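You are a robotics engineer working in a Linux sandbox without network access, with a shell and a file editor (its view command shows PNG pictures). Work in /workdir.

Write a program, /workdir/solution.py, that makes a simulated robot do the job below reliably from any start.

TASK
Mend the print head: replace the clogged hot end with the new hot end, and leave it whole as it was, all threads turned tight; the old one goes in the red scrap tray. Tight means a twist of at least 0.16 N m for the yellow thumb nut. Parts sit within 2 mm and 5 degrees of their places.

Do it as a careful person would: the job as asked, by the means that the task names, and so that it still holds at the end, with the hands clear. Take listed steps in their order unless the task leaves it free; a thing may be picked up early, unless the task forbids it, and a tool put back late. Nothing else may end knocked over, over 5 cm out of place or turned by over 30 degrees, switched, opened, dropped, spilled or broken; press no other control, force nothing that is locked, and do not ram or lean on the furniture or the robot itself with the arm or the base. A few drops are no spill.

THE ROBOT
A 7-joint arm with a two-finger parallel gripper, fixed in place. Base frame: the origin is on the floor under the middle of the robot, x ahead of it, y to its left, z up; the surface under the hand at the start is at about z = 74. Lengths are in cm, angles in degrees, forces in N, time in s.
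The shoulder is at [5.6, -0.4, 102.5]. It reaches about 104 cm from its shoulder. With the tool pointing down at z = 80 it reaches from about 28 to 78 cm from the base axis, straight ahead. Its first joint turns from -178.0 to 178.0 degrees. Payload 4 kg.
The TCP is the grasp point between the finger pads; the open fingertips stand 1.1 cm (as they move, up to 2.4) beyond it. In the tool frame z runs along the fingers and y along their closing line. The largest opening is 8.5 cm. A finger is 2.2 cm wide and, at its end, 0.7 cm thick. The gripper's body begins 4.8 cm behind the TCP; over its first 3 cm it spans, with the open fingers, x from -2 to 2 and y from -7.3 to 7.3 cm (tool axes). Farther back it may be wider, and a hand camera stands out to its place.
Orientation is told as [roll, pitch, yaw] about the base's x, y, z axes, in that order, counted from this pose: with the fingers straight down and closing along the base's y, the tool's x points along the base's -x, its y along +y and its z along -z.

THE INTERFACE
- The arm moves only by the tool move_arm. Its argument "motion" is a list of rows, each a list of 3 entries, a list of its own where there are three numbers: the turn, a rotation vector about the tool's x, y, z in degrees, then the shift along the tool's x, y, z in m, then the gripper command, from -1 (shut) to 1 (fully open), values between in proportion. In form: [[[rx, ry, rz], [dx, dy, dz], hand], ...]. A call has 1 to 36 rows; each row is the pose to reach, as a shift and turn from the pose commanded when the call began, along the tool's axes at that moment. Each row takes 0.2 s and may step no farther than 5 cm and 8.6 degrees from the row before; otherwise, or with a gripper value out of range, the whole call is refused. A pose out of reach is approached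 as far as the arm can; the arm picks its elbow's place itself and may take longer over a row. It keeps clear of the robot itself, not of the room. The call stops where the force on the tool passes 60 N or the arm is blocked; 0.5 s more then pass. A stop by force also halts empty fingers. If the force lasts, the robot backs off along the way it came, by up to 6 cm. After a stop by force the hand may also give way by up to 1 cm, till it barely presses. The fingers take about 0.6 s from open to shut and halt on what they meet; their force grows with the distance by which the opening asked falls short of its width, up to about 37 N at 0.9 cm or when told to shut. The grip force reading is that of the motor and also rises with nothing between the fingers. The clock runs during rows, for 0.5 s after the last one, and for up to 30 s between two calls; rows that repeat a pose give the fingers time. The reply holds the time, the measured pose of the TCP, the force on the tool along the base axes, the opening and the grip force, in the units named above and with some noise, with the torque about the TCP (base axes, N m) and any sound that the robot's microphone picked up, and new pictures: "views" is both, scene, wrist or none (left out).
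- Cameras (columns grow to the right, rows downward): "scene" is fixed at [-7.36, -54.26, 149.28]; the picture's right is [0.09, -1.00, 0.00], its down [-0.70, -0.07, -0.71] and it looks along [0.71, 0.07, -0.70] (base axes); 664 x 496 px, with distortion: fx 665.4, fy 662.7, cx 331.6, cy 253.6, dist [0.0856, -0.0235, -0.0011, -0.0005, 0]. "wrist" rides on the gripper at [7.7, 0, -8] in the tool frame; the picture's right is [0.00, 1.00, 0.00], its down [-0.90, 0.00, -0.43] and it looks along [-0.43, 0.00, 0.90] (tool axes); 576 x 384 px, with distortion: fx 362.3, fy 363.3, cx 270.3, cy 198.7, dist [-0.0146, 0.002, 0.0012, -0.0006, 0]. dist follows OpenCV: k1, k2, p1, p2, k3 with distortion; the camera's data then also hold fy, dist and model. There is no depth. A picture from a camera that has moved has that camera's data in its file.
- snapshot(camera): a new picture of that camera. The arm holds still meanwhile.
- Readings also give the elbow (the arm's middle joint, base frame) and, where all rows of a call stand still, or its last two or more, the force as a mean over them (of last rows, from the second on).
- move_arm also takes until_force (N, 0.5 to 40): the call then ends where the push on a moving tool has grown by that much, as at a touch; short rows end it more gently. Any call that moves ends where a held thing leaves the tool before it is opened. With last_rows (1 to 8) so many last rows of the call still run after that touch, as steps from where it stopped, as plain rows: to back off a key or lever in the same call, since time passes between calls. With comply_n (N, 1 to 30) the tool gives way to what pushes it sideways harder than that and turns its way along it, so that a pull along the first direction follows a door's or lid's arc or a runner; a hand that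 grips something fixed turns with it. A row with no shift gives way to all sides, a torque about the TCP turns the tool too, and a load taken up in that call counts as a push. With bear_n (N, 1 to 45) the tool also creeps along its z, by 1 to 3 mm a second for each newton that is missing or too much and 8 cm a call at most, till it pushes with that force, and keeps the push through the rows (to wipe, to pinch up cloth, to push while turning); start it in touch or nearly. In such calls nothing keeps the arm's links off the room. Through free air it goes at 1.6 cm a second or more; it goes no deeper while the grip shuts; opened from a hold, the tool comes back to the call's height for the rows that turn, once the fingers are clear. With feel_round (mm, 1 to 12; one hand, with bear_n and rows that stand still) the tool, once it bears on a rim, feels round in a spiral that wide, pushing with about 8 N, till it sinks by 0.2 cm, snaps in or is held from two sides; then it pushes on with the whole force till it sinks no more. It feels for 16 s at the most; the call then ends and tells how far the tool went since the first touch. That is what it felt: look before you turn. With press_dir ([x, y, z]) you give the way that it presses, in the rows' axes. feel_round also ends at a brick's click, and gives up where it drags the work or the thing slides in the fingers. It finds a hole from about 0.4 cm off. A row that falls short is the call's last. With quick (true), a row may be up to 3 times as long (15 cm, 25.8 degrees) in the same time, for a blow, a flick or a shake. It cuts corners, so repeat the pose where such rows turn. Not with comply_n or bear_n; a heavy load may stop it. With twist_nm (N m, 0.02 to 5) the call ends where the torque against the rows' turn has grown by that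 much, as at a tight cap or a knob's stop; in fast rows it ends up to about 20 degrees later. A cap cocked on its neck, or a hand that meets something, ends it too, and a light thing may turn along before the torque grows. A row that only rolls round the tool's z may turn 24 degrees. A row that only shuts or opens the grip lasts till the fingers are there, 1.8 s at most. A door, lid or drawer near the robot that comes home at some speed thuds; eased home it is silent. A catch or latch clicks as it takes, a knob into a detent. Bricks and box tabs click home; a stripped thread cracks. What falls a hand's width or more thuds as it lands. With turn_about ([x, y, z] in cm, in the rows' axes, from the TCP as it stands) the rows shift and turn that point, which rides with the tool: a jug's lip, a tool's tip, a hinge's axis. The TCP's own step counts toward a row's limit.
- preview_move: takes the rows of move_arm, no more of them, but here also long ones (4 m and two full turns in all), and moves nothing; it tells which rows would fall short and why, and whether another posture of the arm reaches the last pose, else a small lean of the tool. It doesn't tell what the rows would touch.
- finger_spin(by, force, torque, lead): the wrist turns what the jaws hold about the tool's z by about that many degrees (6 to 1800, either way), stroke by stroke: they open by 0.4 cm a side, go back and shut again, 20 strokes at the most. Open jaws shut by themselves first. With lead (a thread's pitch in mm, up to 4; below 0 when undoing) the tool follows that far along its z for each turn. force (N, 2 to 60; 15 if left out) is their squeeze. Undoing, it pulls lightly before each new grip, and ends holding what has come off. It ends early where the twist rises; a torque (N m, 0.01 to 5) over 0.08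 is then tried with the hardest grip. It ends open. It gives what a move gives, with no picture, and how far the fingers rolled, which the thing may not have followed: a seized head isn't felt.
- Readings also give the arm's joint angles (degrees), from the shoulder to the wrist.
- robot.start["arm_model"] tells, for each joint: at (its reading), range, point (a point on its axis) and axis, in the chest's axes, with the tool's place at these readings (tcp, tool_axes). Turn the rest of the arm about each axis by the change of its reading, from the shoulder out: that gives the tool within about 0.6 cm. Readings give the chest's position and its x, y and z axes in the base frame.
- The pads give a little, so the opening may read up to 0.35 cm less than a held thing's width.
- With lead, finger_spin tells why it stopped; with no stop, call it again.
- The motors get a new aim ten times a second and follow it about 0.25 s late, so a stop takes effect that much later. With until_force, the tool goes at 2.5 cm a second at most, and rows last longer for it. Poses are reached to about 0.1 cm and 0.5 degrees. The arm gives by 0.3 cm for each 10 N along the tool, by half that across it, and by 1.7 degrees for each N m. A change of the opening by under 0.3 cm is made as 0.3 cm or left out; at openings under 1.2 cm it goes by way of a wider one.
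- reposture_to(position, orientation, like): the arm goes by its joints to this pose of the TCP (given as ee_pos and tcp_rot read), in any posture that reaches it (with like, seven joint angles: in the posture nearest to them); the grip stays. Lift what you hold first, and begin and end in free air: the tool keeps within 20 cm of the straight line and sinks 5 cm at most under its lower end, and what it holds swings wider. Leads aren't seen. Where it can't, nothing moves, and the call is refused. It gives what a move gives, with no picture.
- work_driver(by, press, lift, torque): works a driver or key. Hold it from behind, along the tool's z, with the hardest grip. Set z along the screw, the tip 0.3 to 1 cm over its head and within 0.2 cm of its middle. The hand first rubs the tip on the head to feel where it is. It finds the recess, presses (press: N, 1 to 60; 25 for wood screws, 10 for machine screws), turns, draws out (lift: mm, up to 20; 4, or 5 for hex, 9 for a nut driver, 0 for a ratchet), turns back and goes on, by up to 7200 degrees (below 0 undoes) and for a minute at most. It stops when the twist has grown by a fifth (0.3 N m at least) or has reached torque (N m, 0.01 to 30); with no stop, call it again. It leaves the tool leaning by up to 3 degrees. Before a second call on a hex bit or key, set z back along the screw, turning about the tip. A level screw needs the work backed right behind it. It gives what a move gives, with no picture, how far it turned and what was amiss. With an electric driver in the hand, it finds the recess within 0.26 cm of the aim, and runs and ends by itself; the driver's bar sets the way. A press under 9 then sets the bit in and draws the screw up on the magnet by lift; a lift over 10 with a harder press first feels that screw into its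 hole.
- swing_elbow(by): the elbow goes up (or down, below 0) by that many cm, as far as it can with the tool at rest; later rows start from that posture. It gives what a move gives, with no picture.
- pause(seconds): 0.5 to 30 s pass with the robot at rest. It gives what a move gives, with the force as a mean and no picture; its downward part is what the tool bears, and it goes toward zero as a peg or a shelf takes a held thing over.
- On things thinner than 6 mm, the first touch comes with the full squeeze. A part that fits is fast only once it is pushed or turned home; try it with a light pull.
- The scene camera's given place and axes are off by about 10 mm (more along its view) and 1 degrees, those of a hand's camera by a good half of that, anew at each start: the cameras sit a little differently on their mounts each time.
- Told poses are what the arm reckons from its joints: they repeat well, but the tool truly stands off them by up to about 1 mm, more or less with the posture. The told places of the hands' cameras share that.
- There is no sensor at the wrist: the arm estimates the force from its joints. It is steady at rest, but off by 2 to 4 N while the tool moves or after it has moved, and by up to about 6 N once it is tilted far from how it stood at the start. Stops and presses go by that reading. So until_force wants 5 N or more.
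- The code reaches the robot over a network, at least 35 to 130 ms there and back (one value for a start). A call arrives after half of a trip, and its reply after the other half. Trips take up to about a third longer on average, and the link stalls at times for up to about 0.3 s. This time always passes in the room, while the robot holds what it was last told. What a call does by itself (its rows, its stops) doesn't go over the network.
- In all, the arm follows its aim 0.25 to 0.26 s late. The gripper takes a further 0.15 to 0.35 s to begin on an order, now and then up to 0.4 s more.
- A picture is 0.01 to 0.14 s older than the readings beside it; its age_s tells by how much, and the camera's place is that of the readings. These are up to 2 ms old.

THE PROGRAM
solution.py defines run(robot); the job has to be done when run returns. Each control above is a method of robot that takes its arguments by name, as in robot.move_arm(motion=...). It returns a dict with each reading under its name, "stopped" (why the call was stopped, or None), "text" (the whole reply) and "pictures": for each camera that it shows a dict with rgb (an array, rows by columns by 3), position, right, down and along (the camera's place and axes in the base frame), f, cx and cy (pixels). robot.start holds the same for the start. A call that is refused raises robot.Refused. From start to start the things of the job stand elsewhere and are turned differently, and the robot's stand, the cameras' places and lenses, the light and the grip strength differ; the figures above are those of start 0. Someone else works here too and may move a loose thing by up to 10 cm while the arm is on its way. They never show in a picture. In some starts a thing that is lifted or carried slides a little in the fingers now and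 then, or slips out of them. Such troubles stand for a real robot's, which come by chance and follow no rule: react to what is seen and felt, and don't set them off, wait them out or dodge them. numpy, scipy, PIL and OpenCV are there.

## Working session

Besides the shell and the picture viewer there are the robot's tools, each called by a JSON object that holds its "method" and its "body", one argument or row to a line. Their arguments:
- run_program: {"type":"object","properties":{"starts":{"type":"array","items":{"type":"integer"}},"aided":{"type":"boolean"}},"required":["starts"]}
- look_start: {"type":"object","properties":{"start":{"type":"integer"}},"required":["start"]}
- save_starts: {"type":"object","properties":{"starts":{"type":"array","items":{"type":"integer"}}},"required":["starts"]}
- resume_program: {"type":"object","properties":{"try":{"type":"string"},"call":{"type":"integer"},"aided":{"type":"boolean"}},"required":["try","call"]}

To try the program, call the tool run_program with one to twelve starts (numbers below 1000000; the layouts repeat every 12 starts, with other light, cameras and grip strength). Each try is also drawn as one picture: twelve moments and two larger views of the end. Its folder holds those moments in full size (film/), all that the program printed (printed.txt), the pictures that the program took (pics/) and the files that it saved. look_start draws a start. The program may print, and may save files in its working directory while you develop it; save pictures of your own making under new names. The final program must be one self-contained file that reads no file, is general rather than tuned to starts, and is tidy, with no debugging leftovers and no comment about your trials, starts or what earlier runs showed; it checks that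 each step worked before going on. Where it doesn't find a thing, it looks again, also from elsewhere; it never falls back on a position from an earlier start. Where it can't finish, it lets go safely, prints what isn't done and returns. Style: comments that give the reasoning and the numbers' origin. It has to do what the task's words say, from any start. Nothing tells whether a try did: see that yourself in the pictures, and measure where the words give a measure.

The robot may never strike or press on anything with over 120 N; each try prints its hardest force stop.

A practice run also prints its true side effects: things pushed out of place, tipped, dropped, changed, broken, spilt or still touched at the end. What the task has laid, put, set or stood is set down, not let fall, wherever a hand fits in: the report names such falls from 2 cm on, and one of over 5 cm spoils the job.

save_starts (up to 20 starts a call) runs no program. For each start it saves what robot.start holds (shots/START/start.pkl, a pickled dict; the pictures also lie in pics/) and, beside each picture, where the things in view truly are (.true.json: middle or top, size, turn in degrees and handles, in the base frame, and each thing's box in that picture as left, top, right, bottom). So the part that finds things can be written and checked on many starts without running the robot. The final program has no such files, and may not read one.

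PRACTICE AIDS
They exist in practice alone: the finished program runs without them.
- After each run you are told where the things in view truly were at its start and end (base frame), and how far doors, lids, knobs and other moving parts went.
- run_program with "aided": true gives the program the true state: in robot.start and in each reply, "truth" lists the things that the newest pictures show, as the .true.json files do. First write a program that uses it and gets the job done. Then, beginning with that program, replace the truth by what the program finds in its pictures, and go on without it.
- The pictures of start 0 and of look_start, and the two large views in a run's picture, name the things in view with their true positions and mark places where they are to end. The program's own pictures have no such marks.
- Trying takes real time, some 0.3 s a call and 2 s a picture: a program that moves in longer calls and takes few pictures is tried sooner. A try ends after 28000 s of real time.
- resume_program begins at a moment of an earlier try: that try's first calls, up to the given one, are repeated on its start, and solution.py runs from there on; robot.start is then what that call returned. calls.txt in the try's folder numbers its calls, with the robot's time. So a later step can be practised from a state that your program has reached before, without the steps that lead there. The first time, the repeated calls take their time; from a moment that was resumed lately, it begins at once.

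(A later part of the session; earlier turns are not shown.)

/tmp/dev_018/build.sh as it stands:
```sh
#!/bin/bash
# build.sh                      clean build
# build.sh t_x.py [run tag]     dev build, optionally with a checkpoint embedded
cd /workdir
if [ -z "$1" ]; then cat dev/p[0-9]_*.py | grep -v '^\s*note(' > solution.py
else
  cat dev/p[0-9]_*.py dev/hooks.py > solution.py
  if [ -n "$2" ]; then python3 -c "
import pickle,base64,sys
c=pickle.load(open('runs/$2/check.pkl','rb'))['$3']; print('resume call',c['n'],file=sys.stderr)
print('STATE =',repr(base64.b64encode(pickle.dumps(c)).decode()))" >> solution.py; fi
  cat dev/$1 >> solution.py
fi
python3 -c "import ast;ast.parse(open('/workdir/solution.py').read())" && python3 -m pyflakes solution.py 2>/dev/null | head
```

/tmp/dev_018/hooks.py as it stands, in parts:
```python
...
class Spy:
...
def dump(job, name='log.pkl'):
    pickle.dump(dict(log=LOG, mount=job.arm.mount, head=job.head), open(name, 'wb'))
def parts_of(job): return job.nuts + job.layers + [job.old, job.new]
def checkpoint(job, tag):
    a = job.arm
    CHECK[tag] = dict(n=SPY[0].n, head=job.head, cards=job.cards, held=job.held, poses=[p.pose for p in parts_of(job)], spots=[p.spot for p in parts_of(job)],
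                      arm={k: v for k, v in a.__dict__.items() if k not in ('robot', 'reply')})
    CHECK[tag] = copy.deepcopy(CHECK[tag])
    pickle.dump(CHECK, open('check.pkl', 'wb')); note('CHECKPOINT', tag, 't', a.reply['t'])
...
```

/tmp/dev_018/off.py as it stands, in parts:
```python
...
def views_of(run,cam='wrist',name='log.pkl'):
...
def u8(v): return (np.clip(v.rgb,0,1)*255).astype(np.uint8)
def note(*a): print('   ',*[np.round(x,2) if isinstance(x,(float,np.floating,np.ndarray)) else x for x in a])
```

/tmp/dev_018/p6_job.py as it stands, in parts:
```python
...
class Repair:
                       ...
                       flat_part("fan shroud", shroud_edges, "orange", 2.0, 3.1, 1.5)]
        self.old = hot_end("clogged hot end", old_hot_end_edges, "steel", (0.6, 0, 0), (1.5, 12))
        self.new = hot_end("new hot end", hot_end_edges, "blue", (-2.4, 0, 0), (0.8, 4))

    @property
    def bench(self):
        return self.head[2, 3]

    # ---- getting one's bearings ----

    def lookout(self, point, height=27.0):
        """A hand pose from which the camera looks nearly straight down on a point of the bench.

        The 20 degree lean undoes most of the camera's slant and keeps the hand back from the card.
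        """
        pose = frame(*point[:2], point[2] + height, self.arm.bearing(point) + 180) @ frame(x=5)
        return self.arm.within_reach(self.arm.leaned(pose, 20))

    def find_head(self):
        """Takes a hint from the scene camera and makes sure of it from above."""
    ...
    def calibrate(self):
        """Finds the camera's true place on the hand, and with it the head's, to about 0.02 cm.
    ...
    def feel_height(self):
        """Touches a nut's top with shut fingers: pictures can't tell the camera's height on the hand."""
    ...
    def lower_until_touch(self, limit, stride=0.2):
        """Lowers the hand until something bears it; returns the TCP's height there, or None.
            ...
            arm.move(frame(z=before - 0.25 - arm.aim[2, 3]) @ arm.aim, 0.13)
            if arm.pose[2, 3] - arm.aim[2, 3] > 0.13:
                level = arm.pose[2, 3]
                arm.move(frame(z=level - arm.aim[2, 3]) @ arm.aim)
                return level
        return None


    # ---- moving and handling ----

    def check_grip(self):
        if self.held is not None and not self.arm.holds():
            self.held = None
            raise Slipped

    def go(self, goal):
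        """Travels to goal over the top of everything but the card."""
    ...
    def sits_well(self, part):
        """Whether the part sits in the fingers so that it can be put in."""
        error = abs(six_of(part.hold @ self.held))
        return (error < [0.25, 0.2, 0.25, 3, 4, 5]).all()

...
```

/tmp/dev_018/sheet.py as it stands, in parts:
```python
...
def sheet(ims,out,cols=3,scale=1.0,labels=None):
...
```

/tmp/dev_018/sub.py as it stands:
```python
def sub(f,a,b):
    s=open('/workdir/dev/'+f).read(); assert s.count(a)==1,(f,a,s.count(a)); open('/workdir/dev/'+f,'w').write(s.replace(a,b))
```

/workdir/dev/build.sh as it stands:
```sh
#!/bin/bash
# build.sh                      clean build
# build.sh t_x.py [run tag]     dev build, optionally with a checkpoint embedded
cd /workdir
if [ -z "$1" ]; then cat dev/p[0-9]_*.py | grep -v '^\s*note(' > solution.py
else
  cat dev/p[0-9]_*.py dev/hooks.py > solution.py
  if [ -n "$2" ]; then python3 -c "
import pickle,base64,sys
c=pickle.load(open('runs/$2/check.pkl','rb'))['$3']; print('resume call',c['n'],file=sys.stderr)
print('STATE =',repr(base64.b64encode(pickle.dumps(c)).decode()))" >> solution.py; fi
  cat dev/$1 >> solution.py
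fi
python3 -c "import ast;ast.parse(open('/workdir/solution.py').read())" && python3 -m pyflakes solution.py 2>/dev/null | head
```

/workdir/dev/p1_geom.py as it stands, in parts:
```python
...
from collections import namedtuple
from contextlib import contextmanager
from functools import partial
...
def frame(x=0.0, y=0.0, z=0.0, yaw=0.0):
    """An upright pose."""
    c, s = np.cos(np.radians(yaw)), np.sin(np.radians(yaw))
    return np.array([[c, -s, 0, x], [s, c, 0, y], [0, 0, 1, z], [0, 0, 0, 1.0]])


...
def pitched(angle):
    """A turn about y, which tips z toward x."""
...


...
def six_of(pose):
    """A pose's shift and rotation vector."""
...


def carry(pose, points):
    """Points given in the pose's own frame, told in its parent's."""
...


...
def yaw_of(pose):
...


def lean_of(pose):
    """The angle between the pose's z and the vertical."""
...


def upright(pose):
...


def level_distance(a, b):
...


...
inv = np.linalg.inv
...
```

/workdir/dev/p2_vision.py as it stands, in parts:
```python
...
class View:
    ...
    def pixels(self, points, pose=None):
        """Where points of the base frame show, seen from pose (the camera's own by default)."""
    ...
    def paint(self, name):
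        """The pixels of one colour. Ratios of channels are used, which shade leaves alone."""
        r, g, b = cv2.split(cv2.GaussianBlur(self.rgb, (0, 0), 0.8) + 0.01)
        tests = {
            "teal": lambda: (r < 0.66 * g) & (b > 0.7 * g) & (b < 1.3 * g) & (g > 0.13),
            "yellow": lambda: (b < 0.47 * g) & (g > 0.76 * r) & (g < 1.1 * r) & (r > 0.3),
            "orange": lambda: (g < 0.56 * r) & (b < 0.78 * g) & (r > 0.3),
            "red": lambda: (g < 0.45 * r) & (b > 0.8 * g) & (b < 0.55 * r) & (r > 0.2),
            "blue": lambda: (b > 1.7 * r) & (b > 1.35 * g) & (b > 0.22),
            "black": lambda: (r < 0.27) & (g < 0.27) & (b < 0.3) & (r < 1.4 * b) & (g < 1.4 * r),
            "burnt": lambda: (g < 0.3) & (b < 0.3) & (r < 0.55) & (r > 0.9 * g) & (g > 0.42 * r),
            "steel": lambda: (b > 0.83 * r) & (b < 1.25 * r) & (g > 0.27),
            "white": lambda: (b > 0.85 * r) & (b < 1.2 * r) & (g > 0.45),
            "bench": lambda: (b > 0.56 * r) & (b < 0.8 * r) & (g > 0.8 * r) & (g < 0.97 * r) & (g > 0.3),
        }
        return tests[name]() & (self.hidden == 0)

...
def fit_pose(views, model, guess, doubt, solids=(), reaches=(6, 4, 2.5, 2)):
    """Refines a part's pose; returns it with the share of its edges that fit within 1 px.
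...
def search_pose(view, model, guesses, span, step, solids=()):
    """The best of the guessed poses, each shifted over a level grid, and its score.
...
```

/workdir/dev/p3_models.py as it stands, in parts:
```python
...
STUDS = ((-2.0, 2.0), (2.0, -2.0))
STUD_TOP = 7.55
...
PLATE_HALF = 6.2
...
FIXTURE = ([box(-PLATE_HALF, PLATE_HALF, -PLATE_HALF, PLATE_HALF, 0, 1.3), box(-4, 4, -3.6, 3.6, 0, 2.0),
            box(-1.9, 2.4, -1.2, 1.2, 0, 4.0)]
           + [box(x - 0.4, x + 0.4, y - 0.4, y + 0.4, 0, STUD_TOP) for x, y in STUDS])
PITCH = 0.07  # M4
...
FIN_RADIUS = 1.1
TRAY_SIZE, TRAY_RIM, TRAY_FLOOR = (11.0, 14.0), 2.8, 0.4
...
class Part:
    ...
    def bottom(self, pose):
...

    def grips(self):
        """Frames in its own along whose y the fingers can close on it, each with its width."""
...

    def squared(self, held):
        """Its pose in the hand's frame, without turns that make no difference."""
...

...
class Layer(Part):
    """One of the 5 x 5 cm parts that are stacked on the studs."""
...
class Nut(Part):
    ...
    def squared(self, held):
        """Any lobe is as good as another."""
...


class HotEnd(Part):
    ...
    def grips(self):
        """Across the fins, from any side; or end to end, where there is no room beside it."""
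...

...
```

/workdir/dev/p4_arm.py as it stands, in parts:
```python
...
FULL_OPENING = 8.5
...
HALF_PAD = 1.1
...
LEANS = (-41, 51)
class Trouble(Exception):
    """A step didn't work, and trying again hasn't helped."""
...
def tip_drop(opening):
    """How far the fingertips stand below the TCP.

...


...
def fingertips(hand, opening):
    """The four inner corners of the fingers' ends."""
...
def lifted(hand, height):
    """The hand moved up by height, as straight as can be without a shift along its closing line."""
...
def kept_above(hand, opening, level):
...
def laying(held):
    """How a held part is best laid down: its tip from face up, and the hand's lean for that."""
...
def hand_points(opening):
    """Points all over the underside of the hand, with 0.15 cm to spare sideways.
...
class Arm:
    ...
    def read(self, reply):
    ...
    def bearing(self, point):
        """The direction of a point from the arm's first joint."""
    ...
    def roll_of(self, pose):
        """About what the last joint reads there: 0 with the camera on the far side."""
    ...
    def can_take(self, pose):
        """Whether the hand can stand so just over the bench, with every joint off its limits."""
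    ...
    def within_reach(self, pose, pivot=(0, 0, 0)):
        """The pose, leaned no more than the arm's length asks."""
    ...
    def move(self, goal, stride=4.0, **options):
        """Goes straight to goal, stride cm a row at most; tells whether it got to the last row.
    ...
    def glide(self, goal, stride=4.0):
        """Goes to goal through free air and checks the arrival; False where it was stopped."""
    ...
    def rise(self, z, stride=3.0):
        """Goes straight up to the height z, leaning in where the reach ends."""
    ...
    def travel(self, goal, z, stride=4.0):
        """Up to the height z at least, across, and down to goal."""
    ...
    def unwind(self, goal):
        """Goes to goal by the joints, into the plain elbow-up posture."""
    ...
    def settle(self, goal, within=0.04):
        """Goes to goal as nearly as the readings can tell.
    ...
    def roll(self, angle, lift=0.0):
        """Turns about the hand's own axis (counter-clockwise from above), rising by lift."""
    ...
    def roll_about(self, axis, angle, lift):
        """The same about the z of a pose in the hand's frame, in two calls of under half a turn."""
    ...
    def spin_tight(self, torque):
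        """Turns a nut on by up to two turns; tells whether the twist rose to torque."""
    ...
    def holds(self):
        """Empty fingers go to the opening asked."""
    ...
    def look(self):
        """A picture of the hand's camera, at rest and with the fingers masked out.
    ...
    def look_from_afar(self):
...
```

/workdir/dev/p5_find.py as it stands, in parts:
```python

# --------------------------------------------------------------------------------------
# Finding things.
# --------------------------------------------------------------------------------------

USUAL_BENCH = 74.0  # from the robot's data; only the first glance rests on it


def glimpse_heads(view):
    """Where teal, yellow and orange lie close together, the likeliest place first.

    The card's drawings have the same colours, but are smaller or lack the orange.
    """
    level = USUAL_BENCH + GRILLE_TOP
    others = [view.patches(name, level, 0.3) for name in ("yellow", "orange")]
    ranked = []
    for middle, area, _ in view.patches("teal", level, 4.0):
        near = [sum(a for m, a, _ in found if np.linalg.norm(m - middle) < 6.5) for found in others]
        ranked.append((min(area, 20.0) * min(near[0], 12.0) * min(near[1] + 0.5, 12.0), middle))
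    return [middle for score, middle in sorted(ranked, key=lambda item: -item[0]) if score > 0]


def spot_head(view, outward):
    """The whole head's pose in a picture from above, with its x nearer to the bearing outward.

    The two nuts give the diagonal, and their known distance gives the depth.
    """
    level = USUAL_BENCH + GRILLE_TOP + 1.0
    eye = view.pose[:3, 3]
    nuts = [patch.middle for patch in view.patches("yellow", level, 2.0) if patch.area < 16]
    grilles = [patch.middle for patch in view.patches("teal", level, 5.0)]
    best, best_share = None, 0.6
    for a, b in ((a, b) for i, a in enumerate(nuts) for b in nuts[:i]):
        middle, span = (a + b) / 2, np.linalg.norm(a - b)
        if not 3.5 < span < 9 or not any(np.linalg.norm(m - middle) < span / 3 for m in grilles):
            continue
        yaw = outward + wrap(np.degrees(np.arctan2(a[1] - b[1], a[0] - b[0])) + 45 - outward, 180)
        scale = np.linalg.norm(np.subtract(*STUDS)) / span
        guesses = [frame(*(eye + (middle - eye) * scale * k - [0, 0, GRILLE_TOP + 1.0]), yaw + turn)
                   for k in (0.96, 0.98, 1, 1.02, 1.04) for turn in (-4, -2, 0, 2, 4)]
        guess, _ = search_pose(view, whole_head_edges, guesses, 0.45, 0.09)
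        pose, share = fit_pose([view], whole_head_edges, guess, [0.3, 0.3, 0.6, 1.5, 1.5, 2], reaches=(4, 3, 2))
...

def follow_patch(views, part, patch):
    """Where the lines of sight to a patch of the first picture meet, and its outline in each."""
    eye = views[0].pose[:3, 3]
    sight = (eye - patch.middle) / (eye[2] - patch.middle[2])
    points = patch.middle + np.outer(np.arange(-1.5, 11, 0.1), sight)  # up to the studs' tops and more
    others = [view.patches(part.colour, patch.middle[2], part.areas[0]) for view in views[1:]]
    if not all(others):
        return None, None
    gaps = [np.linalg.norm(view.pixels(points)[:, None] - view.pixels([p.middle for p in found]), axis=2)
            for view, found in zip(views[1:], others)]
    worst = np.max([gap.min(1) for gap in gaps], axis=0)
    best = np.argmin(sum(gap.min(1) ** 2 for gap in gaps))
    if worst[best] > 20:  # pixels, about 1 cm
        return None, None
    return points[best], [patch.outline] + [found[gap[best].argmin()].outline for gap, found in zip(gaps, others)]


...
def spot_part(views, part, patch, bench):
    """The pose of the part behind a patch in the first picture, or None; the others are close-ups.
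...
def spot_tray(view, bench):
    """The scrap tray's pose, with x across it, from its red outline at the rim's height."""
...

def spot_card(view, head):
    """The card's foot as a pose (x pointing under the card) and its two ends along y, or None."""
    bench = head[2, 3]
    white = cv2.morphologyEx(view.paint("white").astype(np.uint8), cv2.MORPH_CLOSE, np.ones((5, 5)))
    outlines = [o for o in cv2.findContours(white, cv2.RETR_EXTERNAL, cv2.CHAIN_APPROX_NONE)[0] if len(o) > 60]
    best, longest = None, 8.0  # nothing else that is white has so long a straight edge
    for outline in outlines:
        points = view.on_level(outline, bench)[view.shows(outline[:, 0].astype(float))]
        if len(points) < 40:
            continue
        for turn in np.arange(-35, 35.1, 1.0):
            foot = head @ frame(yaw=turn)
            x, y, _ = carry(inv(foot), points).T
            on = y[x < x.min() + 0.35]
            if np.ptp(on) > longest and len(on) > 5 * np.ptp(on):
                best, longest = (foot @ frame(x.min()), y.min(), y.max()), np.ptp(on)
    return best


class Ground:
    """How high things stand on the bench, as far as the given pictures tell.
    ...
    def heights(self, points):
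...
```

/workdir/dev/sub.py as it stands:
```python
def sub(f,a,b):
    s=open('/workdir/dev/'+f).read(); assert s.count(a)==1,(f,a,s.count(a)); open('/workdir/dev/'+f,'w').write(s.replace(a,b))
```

View /tmp/a.png

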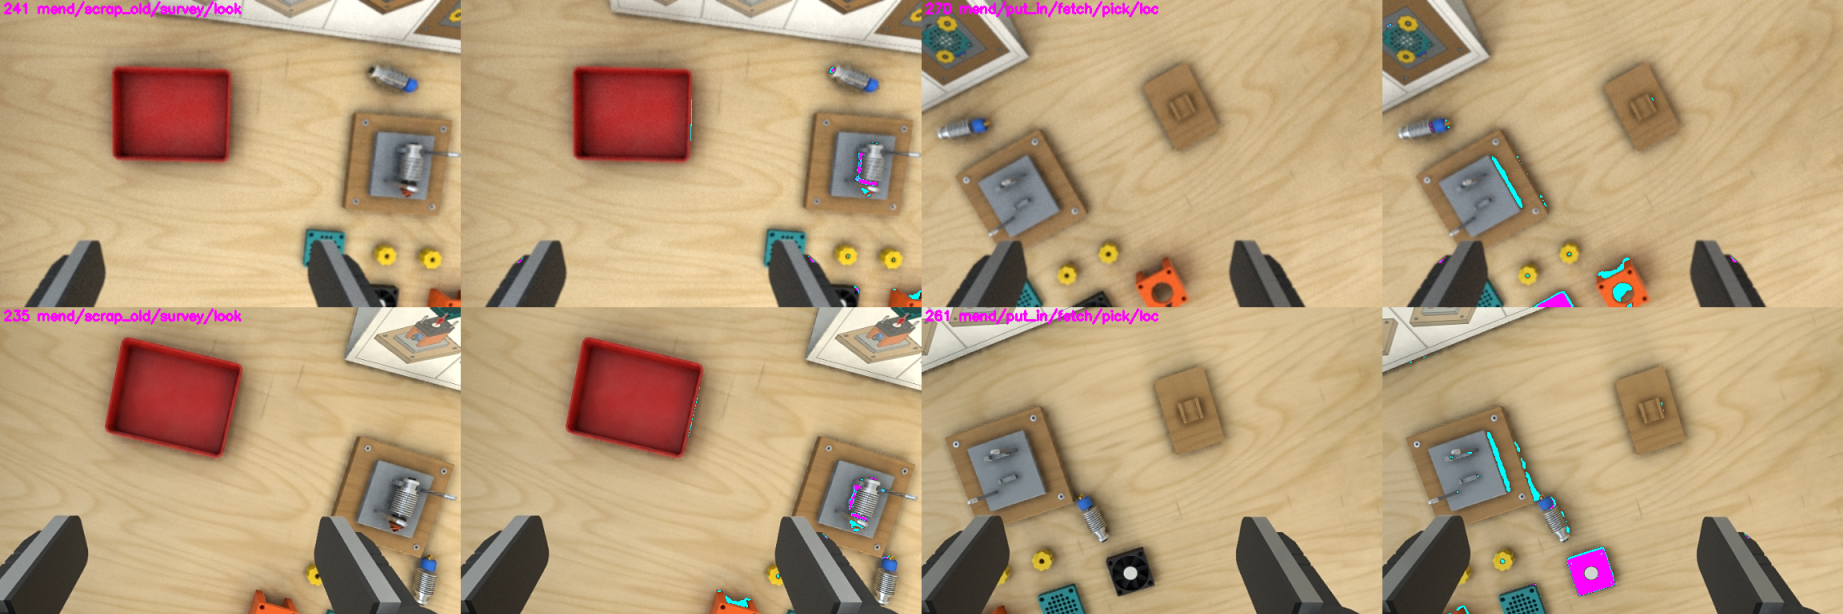

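```bash
cd /workdir && python3 - <<'E'
s=open('/workdir/dev/p6_job.py').read()
bearings=s[s.index("    # ---- getting one's bearings ----"):s.index("    # ---- moving and handling ----")].rstrip()+"\n\n"
head='''
# --------------------------------------------------------------------------------------
# The job.
# --------------------------------------------------------------------------------------

TRAVEL = 13.5  # the TCP's height over the bench at which anything held clears the nuts by 1 cm
ROOM = 1.3  # how much wider than a part the fingers open
# Where to look for a lost part, in the head's frame; each picture covers some 50 x 30 cm.
LOOKOUTS = ((0, -16), (-14, 0), (0, 16), (-20, -26), (-20, 26), (0, -38), (0, 38), (-20, -50), (-20, 50))
# Turns of the hand about its closing line, counted from the part's face. With 50, -40, 140
# and -130 a part is taken with one of LEANS and laid down with the other, a quarter turn on.
PITCHES = (0, 15, -15, 30, -30, 50, -40, 90, -90, 140, -130, 180)
NUDGES = ((0, 0), (0, 0), (0.07, 0), (-0.07, 0), (0, 0.07), (0, -0.07), (0.13, 0), (-0.13, 0), (0, 0.13), (0, -0.13))
STROKE = 270.0  # a turn of the wrist that keeps its joint well off both limits
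STROKE_LEAD = PITCH * STROKE / 360
THREAD_START = 0.5  # how high over the grille a nut rests on its stud before it is turned

Grasp = namedtuple("Grasp", "hand width opening")


class Repair:
    def __init__(self, robot):
        self.robot = robot
        self.arm = Arm(robot)
        self.head = None
        self.cards = []  # the latest sightings of the instruction card
        self.held = None  # the pose of the part in the fingers, in the hand's frame
        self.nuts = [Nut(f"{name} thumb nut", *stud) for name, stud in zip(("near", "far"), STUDS)]
        self.layers = [Layer("fan grille", "teal", grille_edges, foot=6.1, height=0.8, tips=0.17, period=90),
                       Layer("cooling fan", "black", fan_edges, foot=5.1, height=1.0, tips=0.2, period=90),
                       Layer("fan shroud", "orange", shroud_edges, foot=2.0, height=3.1, tips=1.5, period=360)]
        self.old = HotEnd("clogged hot end", "burnt", old_hot_end_edges)
        self.new = HotEnd("new hot end", "blue", hot_end_edges)
        self.new.mounted = False
        self.parts = self.nuts + self.layers + [self.old, self.new]

    @property
    def bench(self):
        return self.head[2, 3]

'''
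rest='''    def get_bearings(self):
        self.find_head()
        self.calibrate()
        self.feel_height()
        for part in self.parts:
            part.pose = self.head @ part.seat

    # ---- moving and handling ----

    def check_grip(self):
        if self.held is not None and not self.arm.holds():
            raise Slipped

    @contextmanager
    def may_slip(self, part):
        """Breaks off what is being done if the part slips, and keeps the place to seek it at."""
        try:
            yield
        except Slipped:
            note('SLIPPED', part.name, carry(inv(self.head), self.arm.pose[:3, 3]))
            if self.held is not None:
                part.pose = self.arm.pose @ self.held
            self.held, part.mounted = None, False

    def go(self, goal):
        """Travels to goal over the top of everything but the card."""
        for _ in range(3):
            arrived = self.arm.travel(goal, self.bench + TRAVEL, 4.0 if self.held is None else 2.5)
            self.check_grip()
            if arrived:
                return
        raise Trouble("the arm is stopped on its way")

    def survey(self, point, height=27.0):
        self.go(self.lookout(np.r_[point[:2], self.bench], height))
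        if self.held is None:
            self.arm.grip(FULL_OPENING)  # out of the picture
        view = self.arm.look()
        card = spot_card(view, self.head)
        if card is not None:
            self.cards = self.cards[-5:] + [card]
        return view

    def ground(self, views, spared=()):
        blocks = FIXTURE + [carry(part.seat, part.hull) for part in self.parts if part.mounted]
        return Ground(self.head, blocks, self.cards, views, spared)

    def free_spot(self, part, held):
        """A pose on bare bench in front of the head in which a part so held can be laid down.

        Face up, it is turned as on the head if the wrist allows. Otherwise its face looks
        sideways, for the hand can lean that way to take it again.
        """
        tip, lean = laying(held)
        ways = [self.head @ frame(yaw=yaw) for yaw in ((90, -90) if tip else (180, 90, -90))]
        ways.sort(key=lambda way: abs(yaw_of(inv(self.head) @ way @ pitched(lean) @ held)) * (tip == 0))
        body = carry(pitched(lean) @ held, part.hull)
        offset = frame(*-np.r_[(body.min(0) + body.max(0))[:2] / 2, body[:, 2].min()])
        half = np.ptp(body, axis=0) / 2 + [14 if tip or abs(lean) > 20 else 3.2, 3.2, 0]  # the hand's room
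        room = np.array([(x, y, 0) for x in np.linspace(-1, 1, 25) for y in np.linspace(-1, 1, 25)]) * half
        places = sorted(itertools.product(range(-12, -31, -1), range(-30, 31, 2)),
                        key=lambda place: level_distance(place, (-10, 0)))
        views = []
        for side in (0, 16, -16):
            views.append(self.survey(carry(self.head, [-20, side, 0])))
            ground = self.ground(views)
            for way, place in itertools.product(ways, places):
                site = frame(*carry(self.head, [*place, 0]), yaw_of(way))
                hand = site @ offset @ pitched(lean)
                # A scratch may darken a sample or two.
                if self.arm.can_take(hand) and np.count_nonzero(ground.heights(carry(site, room))) < 3:
                    note('spot', part.name, place, tip, lean, yaw_of(inv(self.head) @ hand @ held))
                    return hand @ held
        raise Trouble(f"there is no room to lay the {part.name} down")

    def close_round(self, part, grasp):
        """Lowers the open fingers round the part and closes them; False where that didn't work.

        The plastic layers get about 22 N (0.45 cm under their width), the rest the hardest grip.
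        """
        arm, (hand, width, opening) = self.arm, grasp
        over = self.over(part, grasp)
        arm.settle(over)
        level = self.lower_until_touch(hand, 0.4)
        note('down', level, six_of(inv(hand) @ arm.pose))
        if level is None:
            arm.settle(hand)
        if level is None or level - hand[2, 3] < 0.25:
            if abs(arm.grip(width - 0.45 if isinstance(part, Layer) else 0) - width) < 0.4:
                self.held = part.squared(inv(arm.pose) @ part.pose)
                return True
            note('width', arm.width, width)
            arm.grip(opening)
        arm.move(over, 1.0)
        return False

    @staticmethod
    def over(part, grasp):
        """Where the fingertips stand clear over the part and over anything flat beside it."""
        top = carry(part.pose, part.hull)[:, 2].max()
        return kept_above(lifted(grasp.hand, 2.3), grasp.width, top + 0.5)

    def let_go(self):
        self.held = None
        self.arm.grip(min(self.arm.width + ROOM, FULL_OPENING))

    def set_down(self, part, spot):
        """Lowers the part until it is borne, and lets go; False if something lies in the way."""
        arm = self.arm
        hand = kept_above(arm.within_reach(spot @ inv(self.held), self.held[:3, 3]), arm.width, part.bottom(spot))
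        self.go(frame(z=3.5) @ hand)
        level = self.lower_until_touch(frame(z=-1.0) @ hand, 0.3)
        self.check_grip()
        note('set down', part.name, None if level is None else level - hand[2, 3])
        if level is not None and level - hand[2, 3] > 0.7:
            return False
        self.let_go()
        part.pose = spot
        arm.move(lifted(arm.aim, 4), 2.0)
        return True

    def put_aside(self, part):
        for _ in range(3):
            if self.set_down(part, part.spot):
                return
            part.spot = self.free_spot(part, self.held)
        raise Trouble(f"the {part.name} can't be laid down")

    def on_head(self, part):
        """Looks how far the part sits off its place on the head; None if it isn't there."""
        seat = self.head @ part.seat
        yaws = range(-21, 24, 3) if isinstance(part, Nut) else [0]
        guesses = [seat @ frame(z=z, yaw=yaw) for z in (0, 0.15, 0.3, 0.45, 0.6) for yaw in yaws]
        for side in (180, 120):
            self.go(self.head @ frame(*part.seat[:2, 3], TRAVEL, side))
            view = self.arm.look()
            guess, _ = search_pose(view, part.model, guesses, 0.04, 0.04)
            guess[:2, 3] = seat[:2, 3]
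            pose, share = fit_pose([view], part.model, guess, part.seat_doubt, reaches=(4, 3, 2))
            note('on head', part.name, share, six_of(inv(seat) @ pose))
            if share > 0.55:
                part.pose = pose
                return six_of(inv(seat) @ pose)
        return None

    # ---- picking loose parts up ----

    def hints(self, view, part, point):
        """The patches that may be the part, those next to point first."""
        twins = [carry(other.pose, other.patch) for other in self.nuts if other is not part]
        return sorted(glimpse_part(view, part, self.head, twins), key=lambda p: level_distance(p.middle, point))

    def examine(self, part, point):
        """Looks closely at what was glimpsed at point: the pictures, its pose and if it lies flat."""
        views = [self.survey(point)]
        patches = self.hints(views[0], part, point)
        if not patches:
            return views, None, False
        aside = frame(*patches[0].middle, self.arm.bearing(patches[0].middle))
        height = 21.0 if level_distance(patches[0].middle, self.head[:2, 3]) < PLATE_HALF else 14.0
        views += [self.survey(carry(aside, [0, y, 0]), height) for y in (-4, 4)]
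        return views, *spot_part(views, part, patches[0], self.bench)

    def locate(self, part):
        """Finds a loose part anew; returns the pictures of it and whether it lies flat and face up."""
        last = part.pose[:3, 3]
        for _ in range(2):
            tried = []
            for place in [last] + [carry(self.head, [x, y, 0]) for x, y in LOOKOUTS]:
                for patch in self.hints(self.survey(place), part, last)[:3]:
                    if any(level_distance(patch.middle, point) < 2 for point in tried):
                        continue
                    tried.append(patch.middle)
                    views, pose, flat = self.examine(part, patch.middle)
                    if pose is not None:
                        note('located', part.name, flat, six_of(inv(self.head) @ pose), lean_of(pose))
                        part.pose = pose
                        return views, flat
        raise Trouble(f"the {part.name} wasn't found")

    def grasps(self, part):
        """All ways in which the hand can take the part as it lies."""
        spare = part.tips - part.hull[:, 2].min()  # by this much the fingertips stop short of its far side
        for (grip, width), pitch in itertools.product(part.grips(), PITCHES):
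            centred = grip @ frame(yaw=180) @ pitched(pitch)
            depth = min(-part.bottom(inv(centred)) - spare, HALF_PAD)
            hand = part.pose @ centred @ frame(z=tip_drop(width) - depth)
            if lean_of(hand) < LEANS[1]:
                hand = kept_above(hand, width, max(part.bottom(part.pose), self.bench) + spare)
                if self.arm.can_take(hand):
                    yield from (Grasp(hand, width, width + room) for room in (ROOM, 0.7))

    def choose_grasp(self, part, views, failed):
        """The grasp with the least cost, counted in times that the part has to be taken anew."""
        ground = self.ground(views, [carry(part.pose, part.hull)])
        points = {}
        rated = []
        for grasp in self.grasps(part):
            hand, width, opening = grasp
            overlap = ground.overlap(carry(hand, points.setdefault(opening, hand_points(opening))))
            if overlap.max() > 2.0:  # it would strike before it has begun to feel its way
                continue
            held = part.squared(inv(hand) @ part.pose)
            cost = 0 if part.sits_well(held) else 1 + abs(laying(held)[0]) / 90
            cost += lean_of(hand) / 60 + abs(self.arm.roll_of(hand)) / 400 + np.linalg.norm(held[:2, 3]) / 8
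            cost += (width + ROOM - opening) / 2 + (width > part.width) + max(overlap.sum() - 3, 0) / 3
            for other in failed:  # the fingers had better come down somewhere else
                gaps = np.linalg.norm(fingertips(hand, opening)[:, None] - fingertips(other.hand, other.opening), axis=2)
                cost += 4 * max(1 - gaps.min(1).mean() / 1.5, 0)
            rated.append((cost, grasp))
        if not rated:
            raise Trouble(f"the hand has no room to take the {part.name}")
        note('grasp', part.name, *[(round(c, 2), np.round(six_of(part.hold @ part.squared(inv(g.hand) @ part.pose)), 1), g.opening, round(lean_of(g.hand)), round(self.arm.roll_of(g.hand))) for c, g in sorted(rated, key=lambda r: r[0])[:1]], len(rated))
        return min(rated, key=lambda item: item[0])[1]

    def pick(self, part, grasp, flat):
        """Takes the part from where it was found; False where the fingers didn't get round it."""
        arm = self.arm
        self.go(frame(z=TRAVEL) @ upright(grasp.hand) if False else lifted(self.over(part, grasp), 8))
        arm.grip(grasp.opening)
        self.go(lifted(self.over(part, grasp), 2.2))
        if flat:
            seen, share = fit_pose([arm.look()], part.model, part.pose, [0.2, 0.2, 0, 0, 0, 2])
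            note('last look', share, six_of(inv(part.pose) @ seen))
            if share < 0.5:  # it has been moved meanwhile
                return False
            grasp, part.pose = grasp._replace(hand=seen @ inv(part.pose) @ grasp.hand), seen
        if not self.close_round(part, grasp):
            return False
        arm.move(lifted(arm.aim, 3), 1.0)
        return True

    def fetch(self, part, keep=True):
        """Gets a loose part into the fingers as it has to sit, or (not keep) only flat on the bench.

        One that can't be taken so is laid on a free spot first, the nearer to face up each time.
        """
        failed = []
        for _ in range(10):
            views, flat = self.locate(part)
            if flat and not keep:
                return
            grasp = self.choose_grasp(part, views, failed)
            held = part.squared(inv(grasp.hand) @ part.pose)
            direct = flat and part.sits_well(held) and lean_of(grasp.hand) < 2
            spot = None if direct else self.free_spot(part, held)
            if not self.pick(part, grasp, flat):
                failed.append(grasp)
                continue
            part.spot = part.pose if direct else spot
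            if direct:
                return
            self.put_aside(part)
        raise Trouble(f"the {part.name} can't be taken up properly")

    # ---- taking the head apart ----

    def nut_grasp(self, nut, roll):
        """The hand's pose on a nut on its stud, over two lobes a side, with the wrist near roll."""
        pose = nut.pose @ nut.hold
        return pose @ frame(yaw=45 * round((roll - self.arm.roll_of(pose)) / 45))

    def comes_along(self):
        """Pulls with about 6 N and tells whether the held part follows."""
        arm = self.arm
        start, before = arm.aim.copy(), arm.pose[2, 3]
        arm.move(frame(z=0.28) @ start)
        note('pull', arm.pose[2, 3] - before, arm.force)
        if arm.pose[2, 3] - before > 0.17:
            return True
        arm.move(start)
        return False

    def take_stroke(self, nut, grasp, turn):
        """Lets the nut go, takes it again at grasp and turns it by one stroke (1 undoes, -1 tightens)."""
        arm = self.arm
        self.let_go()
        arm.roll(-turn * STROKE)
        arm.glide(grasp)
        arm.grip(nut.width - 0.45)
        self.held = inv(nut.hold)
        self.check_grip()
        arm.roll(turn * STROKE, turn * STROKE_LEAD)

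    def unscrew(self, nut):
        """Turns the held nut until a pull brings it along; its thread is some nine strokes long."""
        grasp = self.arm.aim.copy()
        self.arm.roll(STROKE, STROKE_LEAD)
        for stroke in range(1, 15):
            if self.comes_along():
                return
            self.take_stroke(nut, frame(z=stroke * STROKE_LEAD) @ grasp, 1)
        raise Trouble(f"the {nut.name} doesn't come off")

    def lift_off(self, part):
        """Takes hold of a part on the head and draws it clear; False if the fingers didn't get it."""
        arm = self.arm
        seat = self.head @ part.seat
        height = part.pose[2, 3] - seat[2, 3]
        yaw = yaw_of(inv(seat) @ part.pose) if isinstance(part, Nut) else 0
        part.pose = seat @ frame(z=height if height > 0.15 else 0, yaw=yaw)  # the studs fix the rest
        hand = self.nut_grasp(part, -STROKE / 2) if isinstance(part, Nut) else part.pose @ part.hold
        grasp = Grasp(hand, part.width, part.width + ROOM)
        arm.grip(grasp.opening)
        self.go(self.over(part, grasp))
        if not self.close_round(part, grasp):
            return False
        if isinstance(part, Nut):
            self.unscrew(part)
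        part.mounted = False
        arm.move(frame(z=1.5) @ arm.aim, 0.4)
        arm.move(frame(z=max(self.bench + STUD_TOP - 0.5 - seat[2, 3], 0)) @ arm.aim, 0.8)
        self.check_grip()
        return True

    def take_off(self, part):
        """Gets a part off the head and flat onto the bench."""
        for _ in range(4):
            with self.may_slip(part):
                part.spot = self.free_spot(part, inv(part.hold))
                if self.on_head(part) is None and not part.mounted:
                    self.fetch(part, keep=False)
                    return
                if self.lift_off(part):
                    self.put_aside(part)
                    self.straighten()
                    return
        raise Trouble(f"the {part.name} can't be taken off")

    def straighten(self):
        """Brings the elbow back up, which long turns of the wrist let stray to the side."""
        if abs(self.arm.reply["joint angles"][2]) > 20:
            self.arm.rise(self.bench + TRAVEL)
            self.arm.unwind(self.arm.aim)

    def find_tray(self):
        for x, y in ((2, 24), (-8, 32), (2, -24)) + LOOKOUTS:
            view = self.survey(carry(self.head, [x, y, 0]))
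            tray = spot_tray(view, self.bench)
            if tray is not None:
                return tray @ frame(yaw=180 * round(yaw_of(inv(tray) @ self.head) / 180)), view
        raise Trouble("the scrap tray wasn't found")

    def scrap_old(self):
        """Lays the clogged hot end in the tray, and ends once it is seen there."""
        part = self.old
        for _ in range(6):
            with self.may_slip(part):
                tray, view = self.find_tray()
                if self.held is None:
                    if not part.mounted and steel_in_tray(view, tray):
                        return
                    if self.on_head(part) is None and not part.mounted:
                        self.fetch(part)
                    elif not self.lift_off(part):
                        continue
                self.set_down(part, tray @ frame(-0.5, 0, TRAY_FLOOR + FIN_RADIUS))
        raise Trouble("the clogged hot end can't be got into the tray")

    # ---- putting the head together ----

    def measure_hold(self, part):
        """Sees how the part sits in the fingers, and tells whether it can be put in so."""
        view = self.arm.look()
        self.check_grip()
        pose, share = fit_pose([view], part.model, view.hand @ self.held, part.hold_doubt)
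        note('hold', part.name, share, six_of(inv(view.hand @ self.held) @ pose), six_of(part.hold @ inv(view.hand) @ pose))
        if share > 0.5:
            self.held = part.squared(inv(view.hand) @ pose)
        return share > 0.5 and part.sits_well(self.held)

    def lower_in(self, part, seat, mouth):
        """Lowers the held part to a seat that it enters mouth cm higher up; False if it won't go.

        Groove and holes leave 0.06 cm of play, so after a miss it tries that far to each side.
        """
        arm = self.arm
        self.go(frame(z=mouth + 0.9) @ seat @ inv(self.held))
        for x, y in NUDGES:
            if not self.measure_hold(part):
                return False
            hand = seat @ frame(x, y) @ inv(self.held)
            arm.settle(frame(z=mouth + 0.35) @ hand, 0.03)
            level = self.lower_until_touch(frame(z=-0.6) @ hand)
            self.check_grip()
            note('in', part.name, None if level is None else level - hand[2, 3], six_of(inv(hand) @ arm.pose), arm.force)
            if level is not None and abs(level - hand[2, 3]) < 0.13:
                return True
            arm.move(frame(z=mouth + 0.9) @ hand, 1.0)
        return False

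    def start_thread(self, nut, top):
        """Sets the held nut on its stud and gives it one stroke; True if a pull shows it has caught."""
        arm = self.arm
        for _ in range(3):
            if not self.lower_in(nut, top, 0.25):
                return False
            arm.move(frame(z=-0.12) @ arm.aim)  # about 3 N
            arm.roll_about(self.held, -STROKE, -STROKE_LEAD)
            arm.move(frame(z=0.12) @ arm.aim)
            if not self.comes_along():
                return True
            arm.move(frame(z=1.5) @ arm.aim, 0.5)
            arm.roll(STROKE)
        return False

    def screw_on(self, nut):
        """Screws the held nut onto its stud; tells whether it came tight."""
        arm = self.arm
        seat = self.head @ nut.seat
        top = seat @ frame(z=THREAD_START, yaw=STROKE / 2 - arm.roll_of(seat @ nut.hold))
        if not self.start_thread(nut, top):
            return False
        for stroke in range(1, 7):  # it meets the grille in the eighth, which is left to finger_spin
            self.take_stroke(nut, frame(z=-stroke * STROKE_LEAD) @ top @ nut.hold, -1)
        self.let_go()
        nut.pose = seat @ frame(yaw=yaw_of(inv(seat) @ top))
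        arm.roll(STROKE / 2)
        for torque in (0.3, 0.3, 0.24, 0.2):  # well over the 0.16 N m asked; less if the fingers slip first
            arm.glide(self.nut_grasp(nut, 0))
            if arm.spin_tight(torque):
                return True
        return False

    def put_in(self, part):
        """Gets a loose part onto the head, and ends once it is seen in its place."""
        for _ in range(6):
            loose = isinstance(part, Nut)
            with self.may_slip(part):
                self.fetch(part)
                mouth = 1.2 if isinstance(part, HotEnd) else STUD_TOP - part.seat[2, 3]
                if isinstance(part, Nut):
                    loose = not self.screw_on(part)
                elif self.lower_in(part, self.head @ part.seat, mouth):
                    self.let_go()
                if self.held is not None:
                    self.put_aside(part)
                    continue
            error = self.on_head(part)
            if error is None:
                continue
            part.mounted = True
            turned = np.linalg.norm(error[3:]) > 3 and not isinstance(part, Nut)
            if not loose and not turned and np.linalg.norm(error[:3]) < 0.15:  # 0.2 cm and 5 degrees are allowed
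                self.straighten()
                return
            self.take_off(part)
        raise Trouble(f"the {part.name} won't go into its place")

    def check_all(self):
        """A last look at the tray and at the whole head, which leaves the hand clear above it."""
        self.scrap_old()
        for height in (22.0, 27.0):
            seen = spot_head(self.survey(self.head[:3, 3], height), yaw_of(self.head))
            note('whole', None if seen is None else six_of(inv(self.head) @ seen))
            if seen is not None:
                return
        raise Trouble("the head doesn't look as it did")

    def steps(self):
        return ([("find the print head", self.get_bearings)]
                + [(f"take off the {part.name}", partial(self.take_off, part)) for part in self.nuts + self.layers]
                + [("lay the clogged hot end in the scrap tray", self.scrap_old)]
                + [(f"put on the {part.name}", partial(self.put_in, part))
                   for part in [self.new] + self.layers[::-1] + self.nuts]
                + [("check the result", self.check_all)])

    def give_up(self):
        """Lays down what is held (a nut on its thread is only let go) and draws the hand clear."""
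        arm = self.arm
        if self.held is not None and self.comes_along():
            part = min(self.parts, key=lambda part: np.linalg.norm(six_of(part.hold @ self.held)))
            self.put_aside(part)
        self.let_go()
        arm.rise(USUAL_BENCH + 25)
'''
open('/workdir/dev/p6_job.py','w').write(head+bearings+rest)
exec(open('/workdir/dev/sub.py').read())
sub('p6_job.py','''        self.go(frame(z=TRAVEL) @ upright(grasp.hand) if False else lifted(self.over(part, grasp), 8))
        arm.grip(grasp.opening)
        self.go(''','''        arm.grip(grasp.opening)
        self.go(''')
sub('p5_find.py','''def follow_patch(''','''def glimpse_part(view, part, head, others):
    """The patches of the part's colour and size that lie on the bench or the head.

    That leaves out the card's drawings and the floor; others are points of like things.
    """
    bench, found = view.paint("bench"), []
    for patch in view.patches(part.colour, head[2, 3] + 1, part.areas[0]):
        inside = cv2.drawContours(np.zeros_like(view.hidden), [patch.outline], 0, 1, -1)
        around = cv2.dilate(inside, np.ones((25, 25))) > cv2.dilate(inside, np.ones((9, 9)))
        known = any(cv2.pointPolygonTest(patch.outline, uv.tolist(), True) > 0 for uv in view.pixels(others))
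        if (patch.area < part.areas[1] and not known
                and (bench[around].mean() > 0.3 or level_distance(patch.middle, head[:2, 3]) < 9)):
            found.append(patch)
    return found


def follow_patch(''')
sub('p5_find.py','''def spot_card(''','''def steel_in_tray(view, tray):
    """Whether a hot end's fins (4 to 5 cm2 from above) show inside the tray."""
    return any((abs(carry(inv(tray), patch.middle)[:2]) < np.divide(TRAY_SIZE, 2)).all()
               for patch in view.patches("steel", tray[2, 3] + TRAY_FLOOR + FIN_RADIUS, 1.5))


def spot_card(''')
E
cat > /tmp/c.py <<'E'
exec(open('/workdir/dev/off.py').read())
ims=[];t=[]
for s in (0,2,5,7):
    V,d=views_of(f'018_start{s}'); H=d['head']
    v=[v for v in V if 'scrap_old/look' in v.tag][0]; w=[v for v in V if 'scrap_old/measure' in v.tag][0]
    ims.append(around(cv2.resize(u8(v),None,fx=2,fy=2),v,H@frame(z=3.5),2,150)); ims.append(around(cv2.resize(u8(w),None,fx=1.2,fy=1.2),w,w.hand@frame(z=-1.7),1.2,150)); t+=[str(s),'']
sheet(ims,'/tmp/a.png',4,1.3,t)
E
python3 /tmp/c.py
```

```text
(no output)
```

View /tmp/a.png

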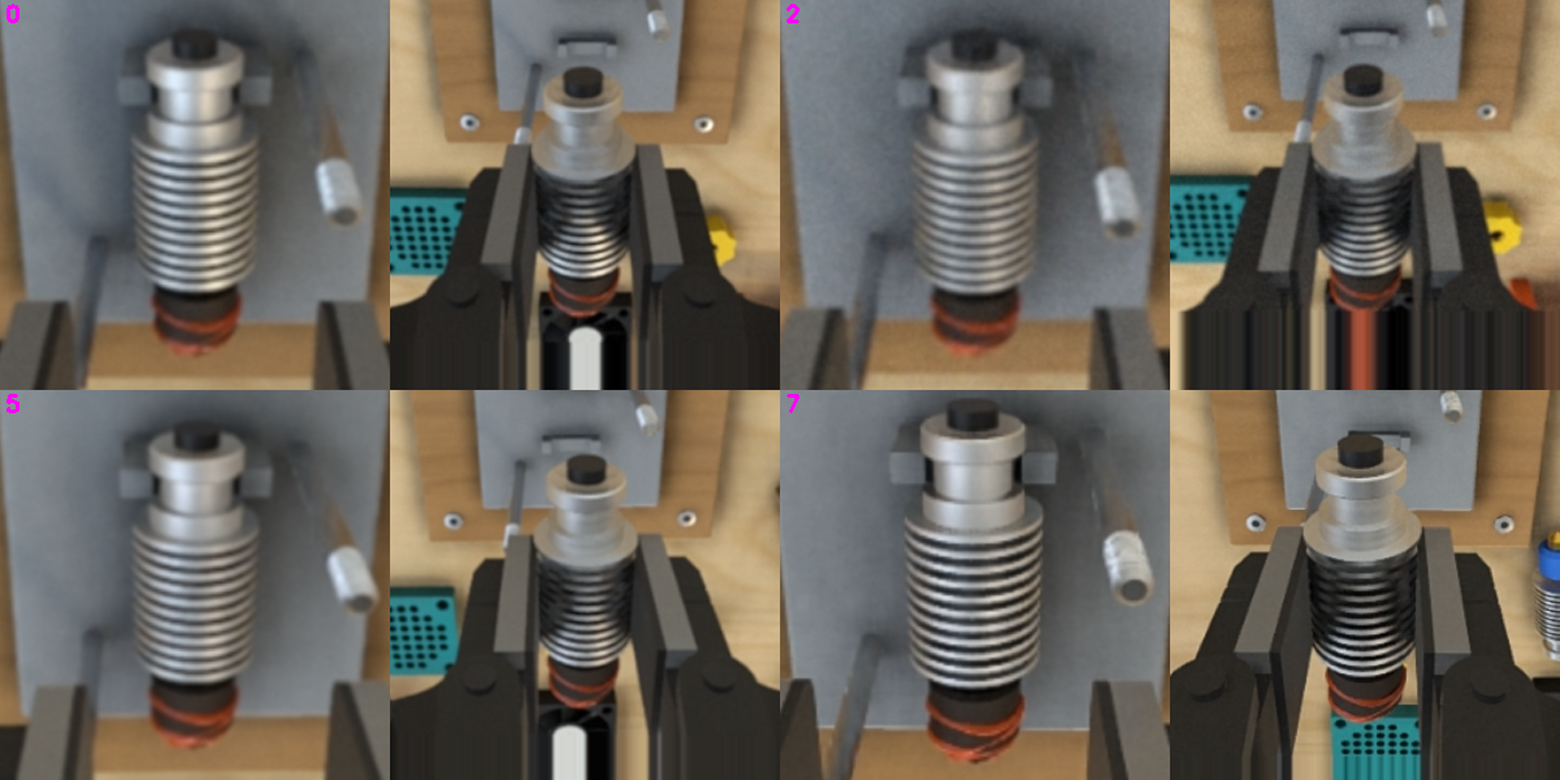

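```bash
cd /workdir && python3 - <<'E'
exec(open('/workdir/dev/sub.py').read())
sub('p2_vision.py','''"burnt": lambda: (g < 0.3) & (b < 0.3) & (r < 0.55) & (r > 0.9 * g) & (g > 0.42 * r),''','''"burnt": lambda: ((g < 0.2) | (g < 0.58 * r)) & (b < 0.26) & (r < 0.62) & (r > b),''')
sub('p6_job.py','''        self.held = None  # the pose of the part in the fingers, in the hand's frame
''','''        self.part = None  # the one that is being dealt with
        self.held = None  # its pose in the hand's frame, while it is in the fingers
''')
sub('p6_job.py','''        try:
            yield
''','''        self.part = part
        try:
            yield
''')
sub('p6_job.py','''        arm = self.arm
        if self.held is not None and self.comes_along():
            part = min(self.parts, key=lambda part: np.linalg.norm(six_of(part.hold @ self.held)))
            self.put_aside(part)
        self.let_go()
        arm.rise(USUAL_BENCH + 25)
''','''        with suppress(Trouble, Slipped, self.robot.Refused):
            if self.held is not None and self.comes_along():
                self.part.spot = self.free_spot(self.part, self.held)
                self.put_aside(self.part)
        with suppress(Slipped, self.robot.Refused):
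            self.let_go()
            self.arm.rise(USUAL_BENCH + 25)


def run(robot):
    job = Repair(robot)
    steps = job.steps()
    for done, (_, step) in enumerate(steps):
        try:
            step()
        except (Trouble, Slipped, robot.Refused) as trouble:
            job.give_up()
            print(f"Stopped: {trouble}. Not done: {'; '.join(name for name, _ in steps[done:])}.")
            return
    print("The new hot end is in, the head is whole with both nuts tight, and the old one lies in the tray.")
''')
sub('p1_geom.py','from contextlib import contextmanager','from contextlib import contextmanager, suppress')
sub('hooks.py',"spots=[p.spot for p in parts_of(job)],","spots=[p.spot for p in parts_of(job)], mounted=[p.mounted for p in parts_of(job)],")
sub('hooks.py',"    return job\n","    for p, q in zip(parts_of(job), c['mounted']): p.mounted = q\n    return job\n")
E
cat > dev/t_all.py <<'E'
def run(robot):
    robot = Spy(robot); job = Repair(robot); arm = job.arm
    try:
        for n, (name, step) in enumerate(job.steps()):
            step(); note(name); checkpoint(job, f's{n}')
        print('done')
    except Exception as e:
        traceback.print_exc(file=sys.stdout); note('FAILED', repr(e))
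        arm.look(); arm.look_from_afar()
        if job.head is not None:
            job.give_up(); job.survey(carry(job.head, [-8, 0, 0]))
    finally: dump(job)
E
dev/build.sh t_all.py
cat > /tmp/d.py <<'E'
exec(open('/workdir/dev/off.py').read())
def note(*a): pass
class A: pass
res={}
for s in range(12):
    V,d=views_of(f'018_start{s}'); H=d['head']
    Arm.__init__=lambda s,r:None
    job=Repair(None); job.head=H; job.go=lambda g:None
    def test(v,part,key):
        job.arm.look=lambda:v
        out=[]
        globals()['note']=lambda *a: out.append(a)
        job.on_head(part); res.setdefault(key,[]).append(np.r_[out[0][2],out[0][3]])
    N=[v for v in V if 'see_nut' in v.tag]
    for k,v in enumerate(N): test(v,job.nuts[k%2],'nut there')
    L=[v for v in V if 'lift_off/look' in v.tag]+[v for v in V if 'scrap_old/look' in v.tag]
    order=job.layers+[job.old]
    for k,v in enumerate(L):
        test(v,order[k],order[k].name+' there')
        if k: test(v,order[k-1],order[k-1].name+' absent')
        else: test(v,job.nuts[0],'nut absent'); test(v,job.nuts[1],'nut absent')
    for v in [v for v in V if 'scrap_old/measure' in v.tag]: test(v,job.old,'old absent'); test(v,job.new,'new absent')
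for k,r in res.items():
    r=np.array(r); print(k.ljust(24),len(r),'share',np.round([r[:,0].min(),r[:,0].max()],2),'maxerr',np.round(abs(r[:,1:]).max(0),2) if 'there' in k else '')
E
python3 /tmp/d.py
```

```text
nut there                41 share [0.89 0.99] maxerr [ 0.01  0.03  0.06  0.    0.   25.39]
fan grille there         11 share [0.99 1.  ] maxerr [0.03 0.03 0.04 0.09 0.57 0.08]
nut absent               22 share [0.01 0.13] maxerr 
cooling fan there        11 share [0.94 0.99] maxerr [0.05 0.06 0.04 0.11 0.14 0.31]
fan grille absent        11 share [0.06 0.13] maxerr 
fan shroud there         11 share [0.85 0.87] maxerr [0.03 0.06 0.07 0.27 0.32 0.17]
cooling fan absent       11 share [0.14 0.28] maxerr 
clogged hot end there    11 share [0.81 0.92] maxerr [0.06 0.03 0.11 0.   0.64 0.14]
fan shroud absent        11 share [0.11 0.18] maxerr 
old absent               11 share [0.21 0.58] maxerr 
new absent               11 share [0.21 0.35] maxerr 
```

```bash
cd /workdir && python3 - <<'E'
exec(open('/workdir/dev/sub.py').read())
sub('p6_job.py','''            if share > 0.55:
                part.pose = pose
''','''            if share > 0.62:
                part.pose = pose
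''')
sub('p6_job.py','''                if self.on_head(part) is None and not part.mounted:
                    self.fetch(part, keep=False)
                    return
                if self.lift_off(part):
                    self.put_aside(part)
                    self.straighten()
                    return
''','''                if self.lift_off(part):
                    self.put_aside(part)
                elif not part.mounted:  # it has slipped and lies somewhere
                    self.fetch(part, keep=False)
                if not part.mounted:
                    return
''')
sub('p6_job.py','''        arm = self.arm
        seat = self.head @ part.seat
        height =''','''        arm = self.arm
        self.straighten()
        if self.on_head(part) is None and not part.mounted:
            return False
        seat = self.head @ part.seat
        height =''')
sub('p6_job.py','''                    if self.on_head(part) is None and not part.mounted:
                        self.fetch(part)
                    elif not self.lift_off(part):
                        continue
                self.set_down(part, tray @ frame(-0.5, 0, TRAY_FLOOR + FIN_RADIUS))
''','''                    if not self.lift_off(part) and not part.mounted:
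                        self.fetch(part)
                if self.held is not None:
                    self.set_down(part, tray @ frame(-0.5, 0, TRAY_FLOOR + FIN_RADIUS))
''')
sub('p6_job.py','''                self.straighten()
                return
            self.take_off(part)''','''                return
            self.take_off(part)''')
sub('p6_job.py','''        last = part.pose[:3, 3]
''','''        last = part.pose[:3, 3]
        self.straighten()
''')
s=open('dev/p6_job.py').read()
a=s.index('    def straighten(self):'); b=s.index('    def find_tray(self):'); blk=s[a:b]; s=s[:a]+s[b:]
blk='''    def straighten(self):
        """Brings the elbow back up, as in the calibration; long turns of the wrist let it stray."""
        if abs(self.arm.reply["joint angles"][2]) > 20:
            self.go(self.head @ frame(-12, 0, TRAVEL + 3, 180))
            self.arm.unwind(self.arm.aim)

'''
s=s.replace('    def survey(self',blk+'    def survey(self'); open('dev/p6_job.py','w').write(s)
E
dev/build.sh t_all.py
```

```text
(no output)
```

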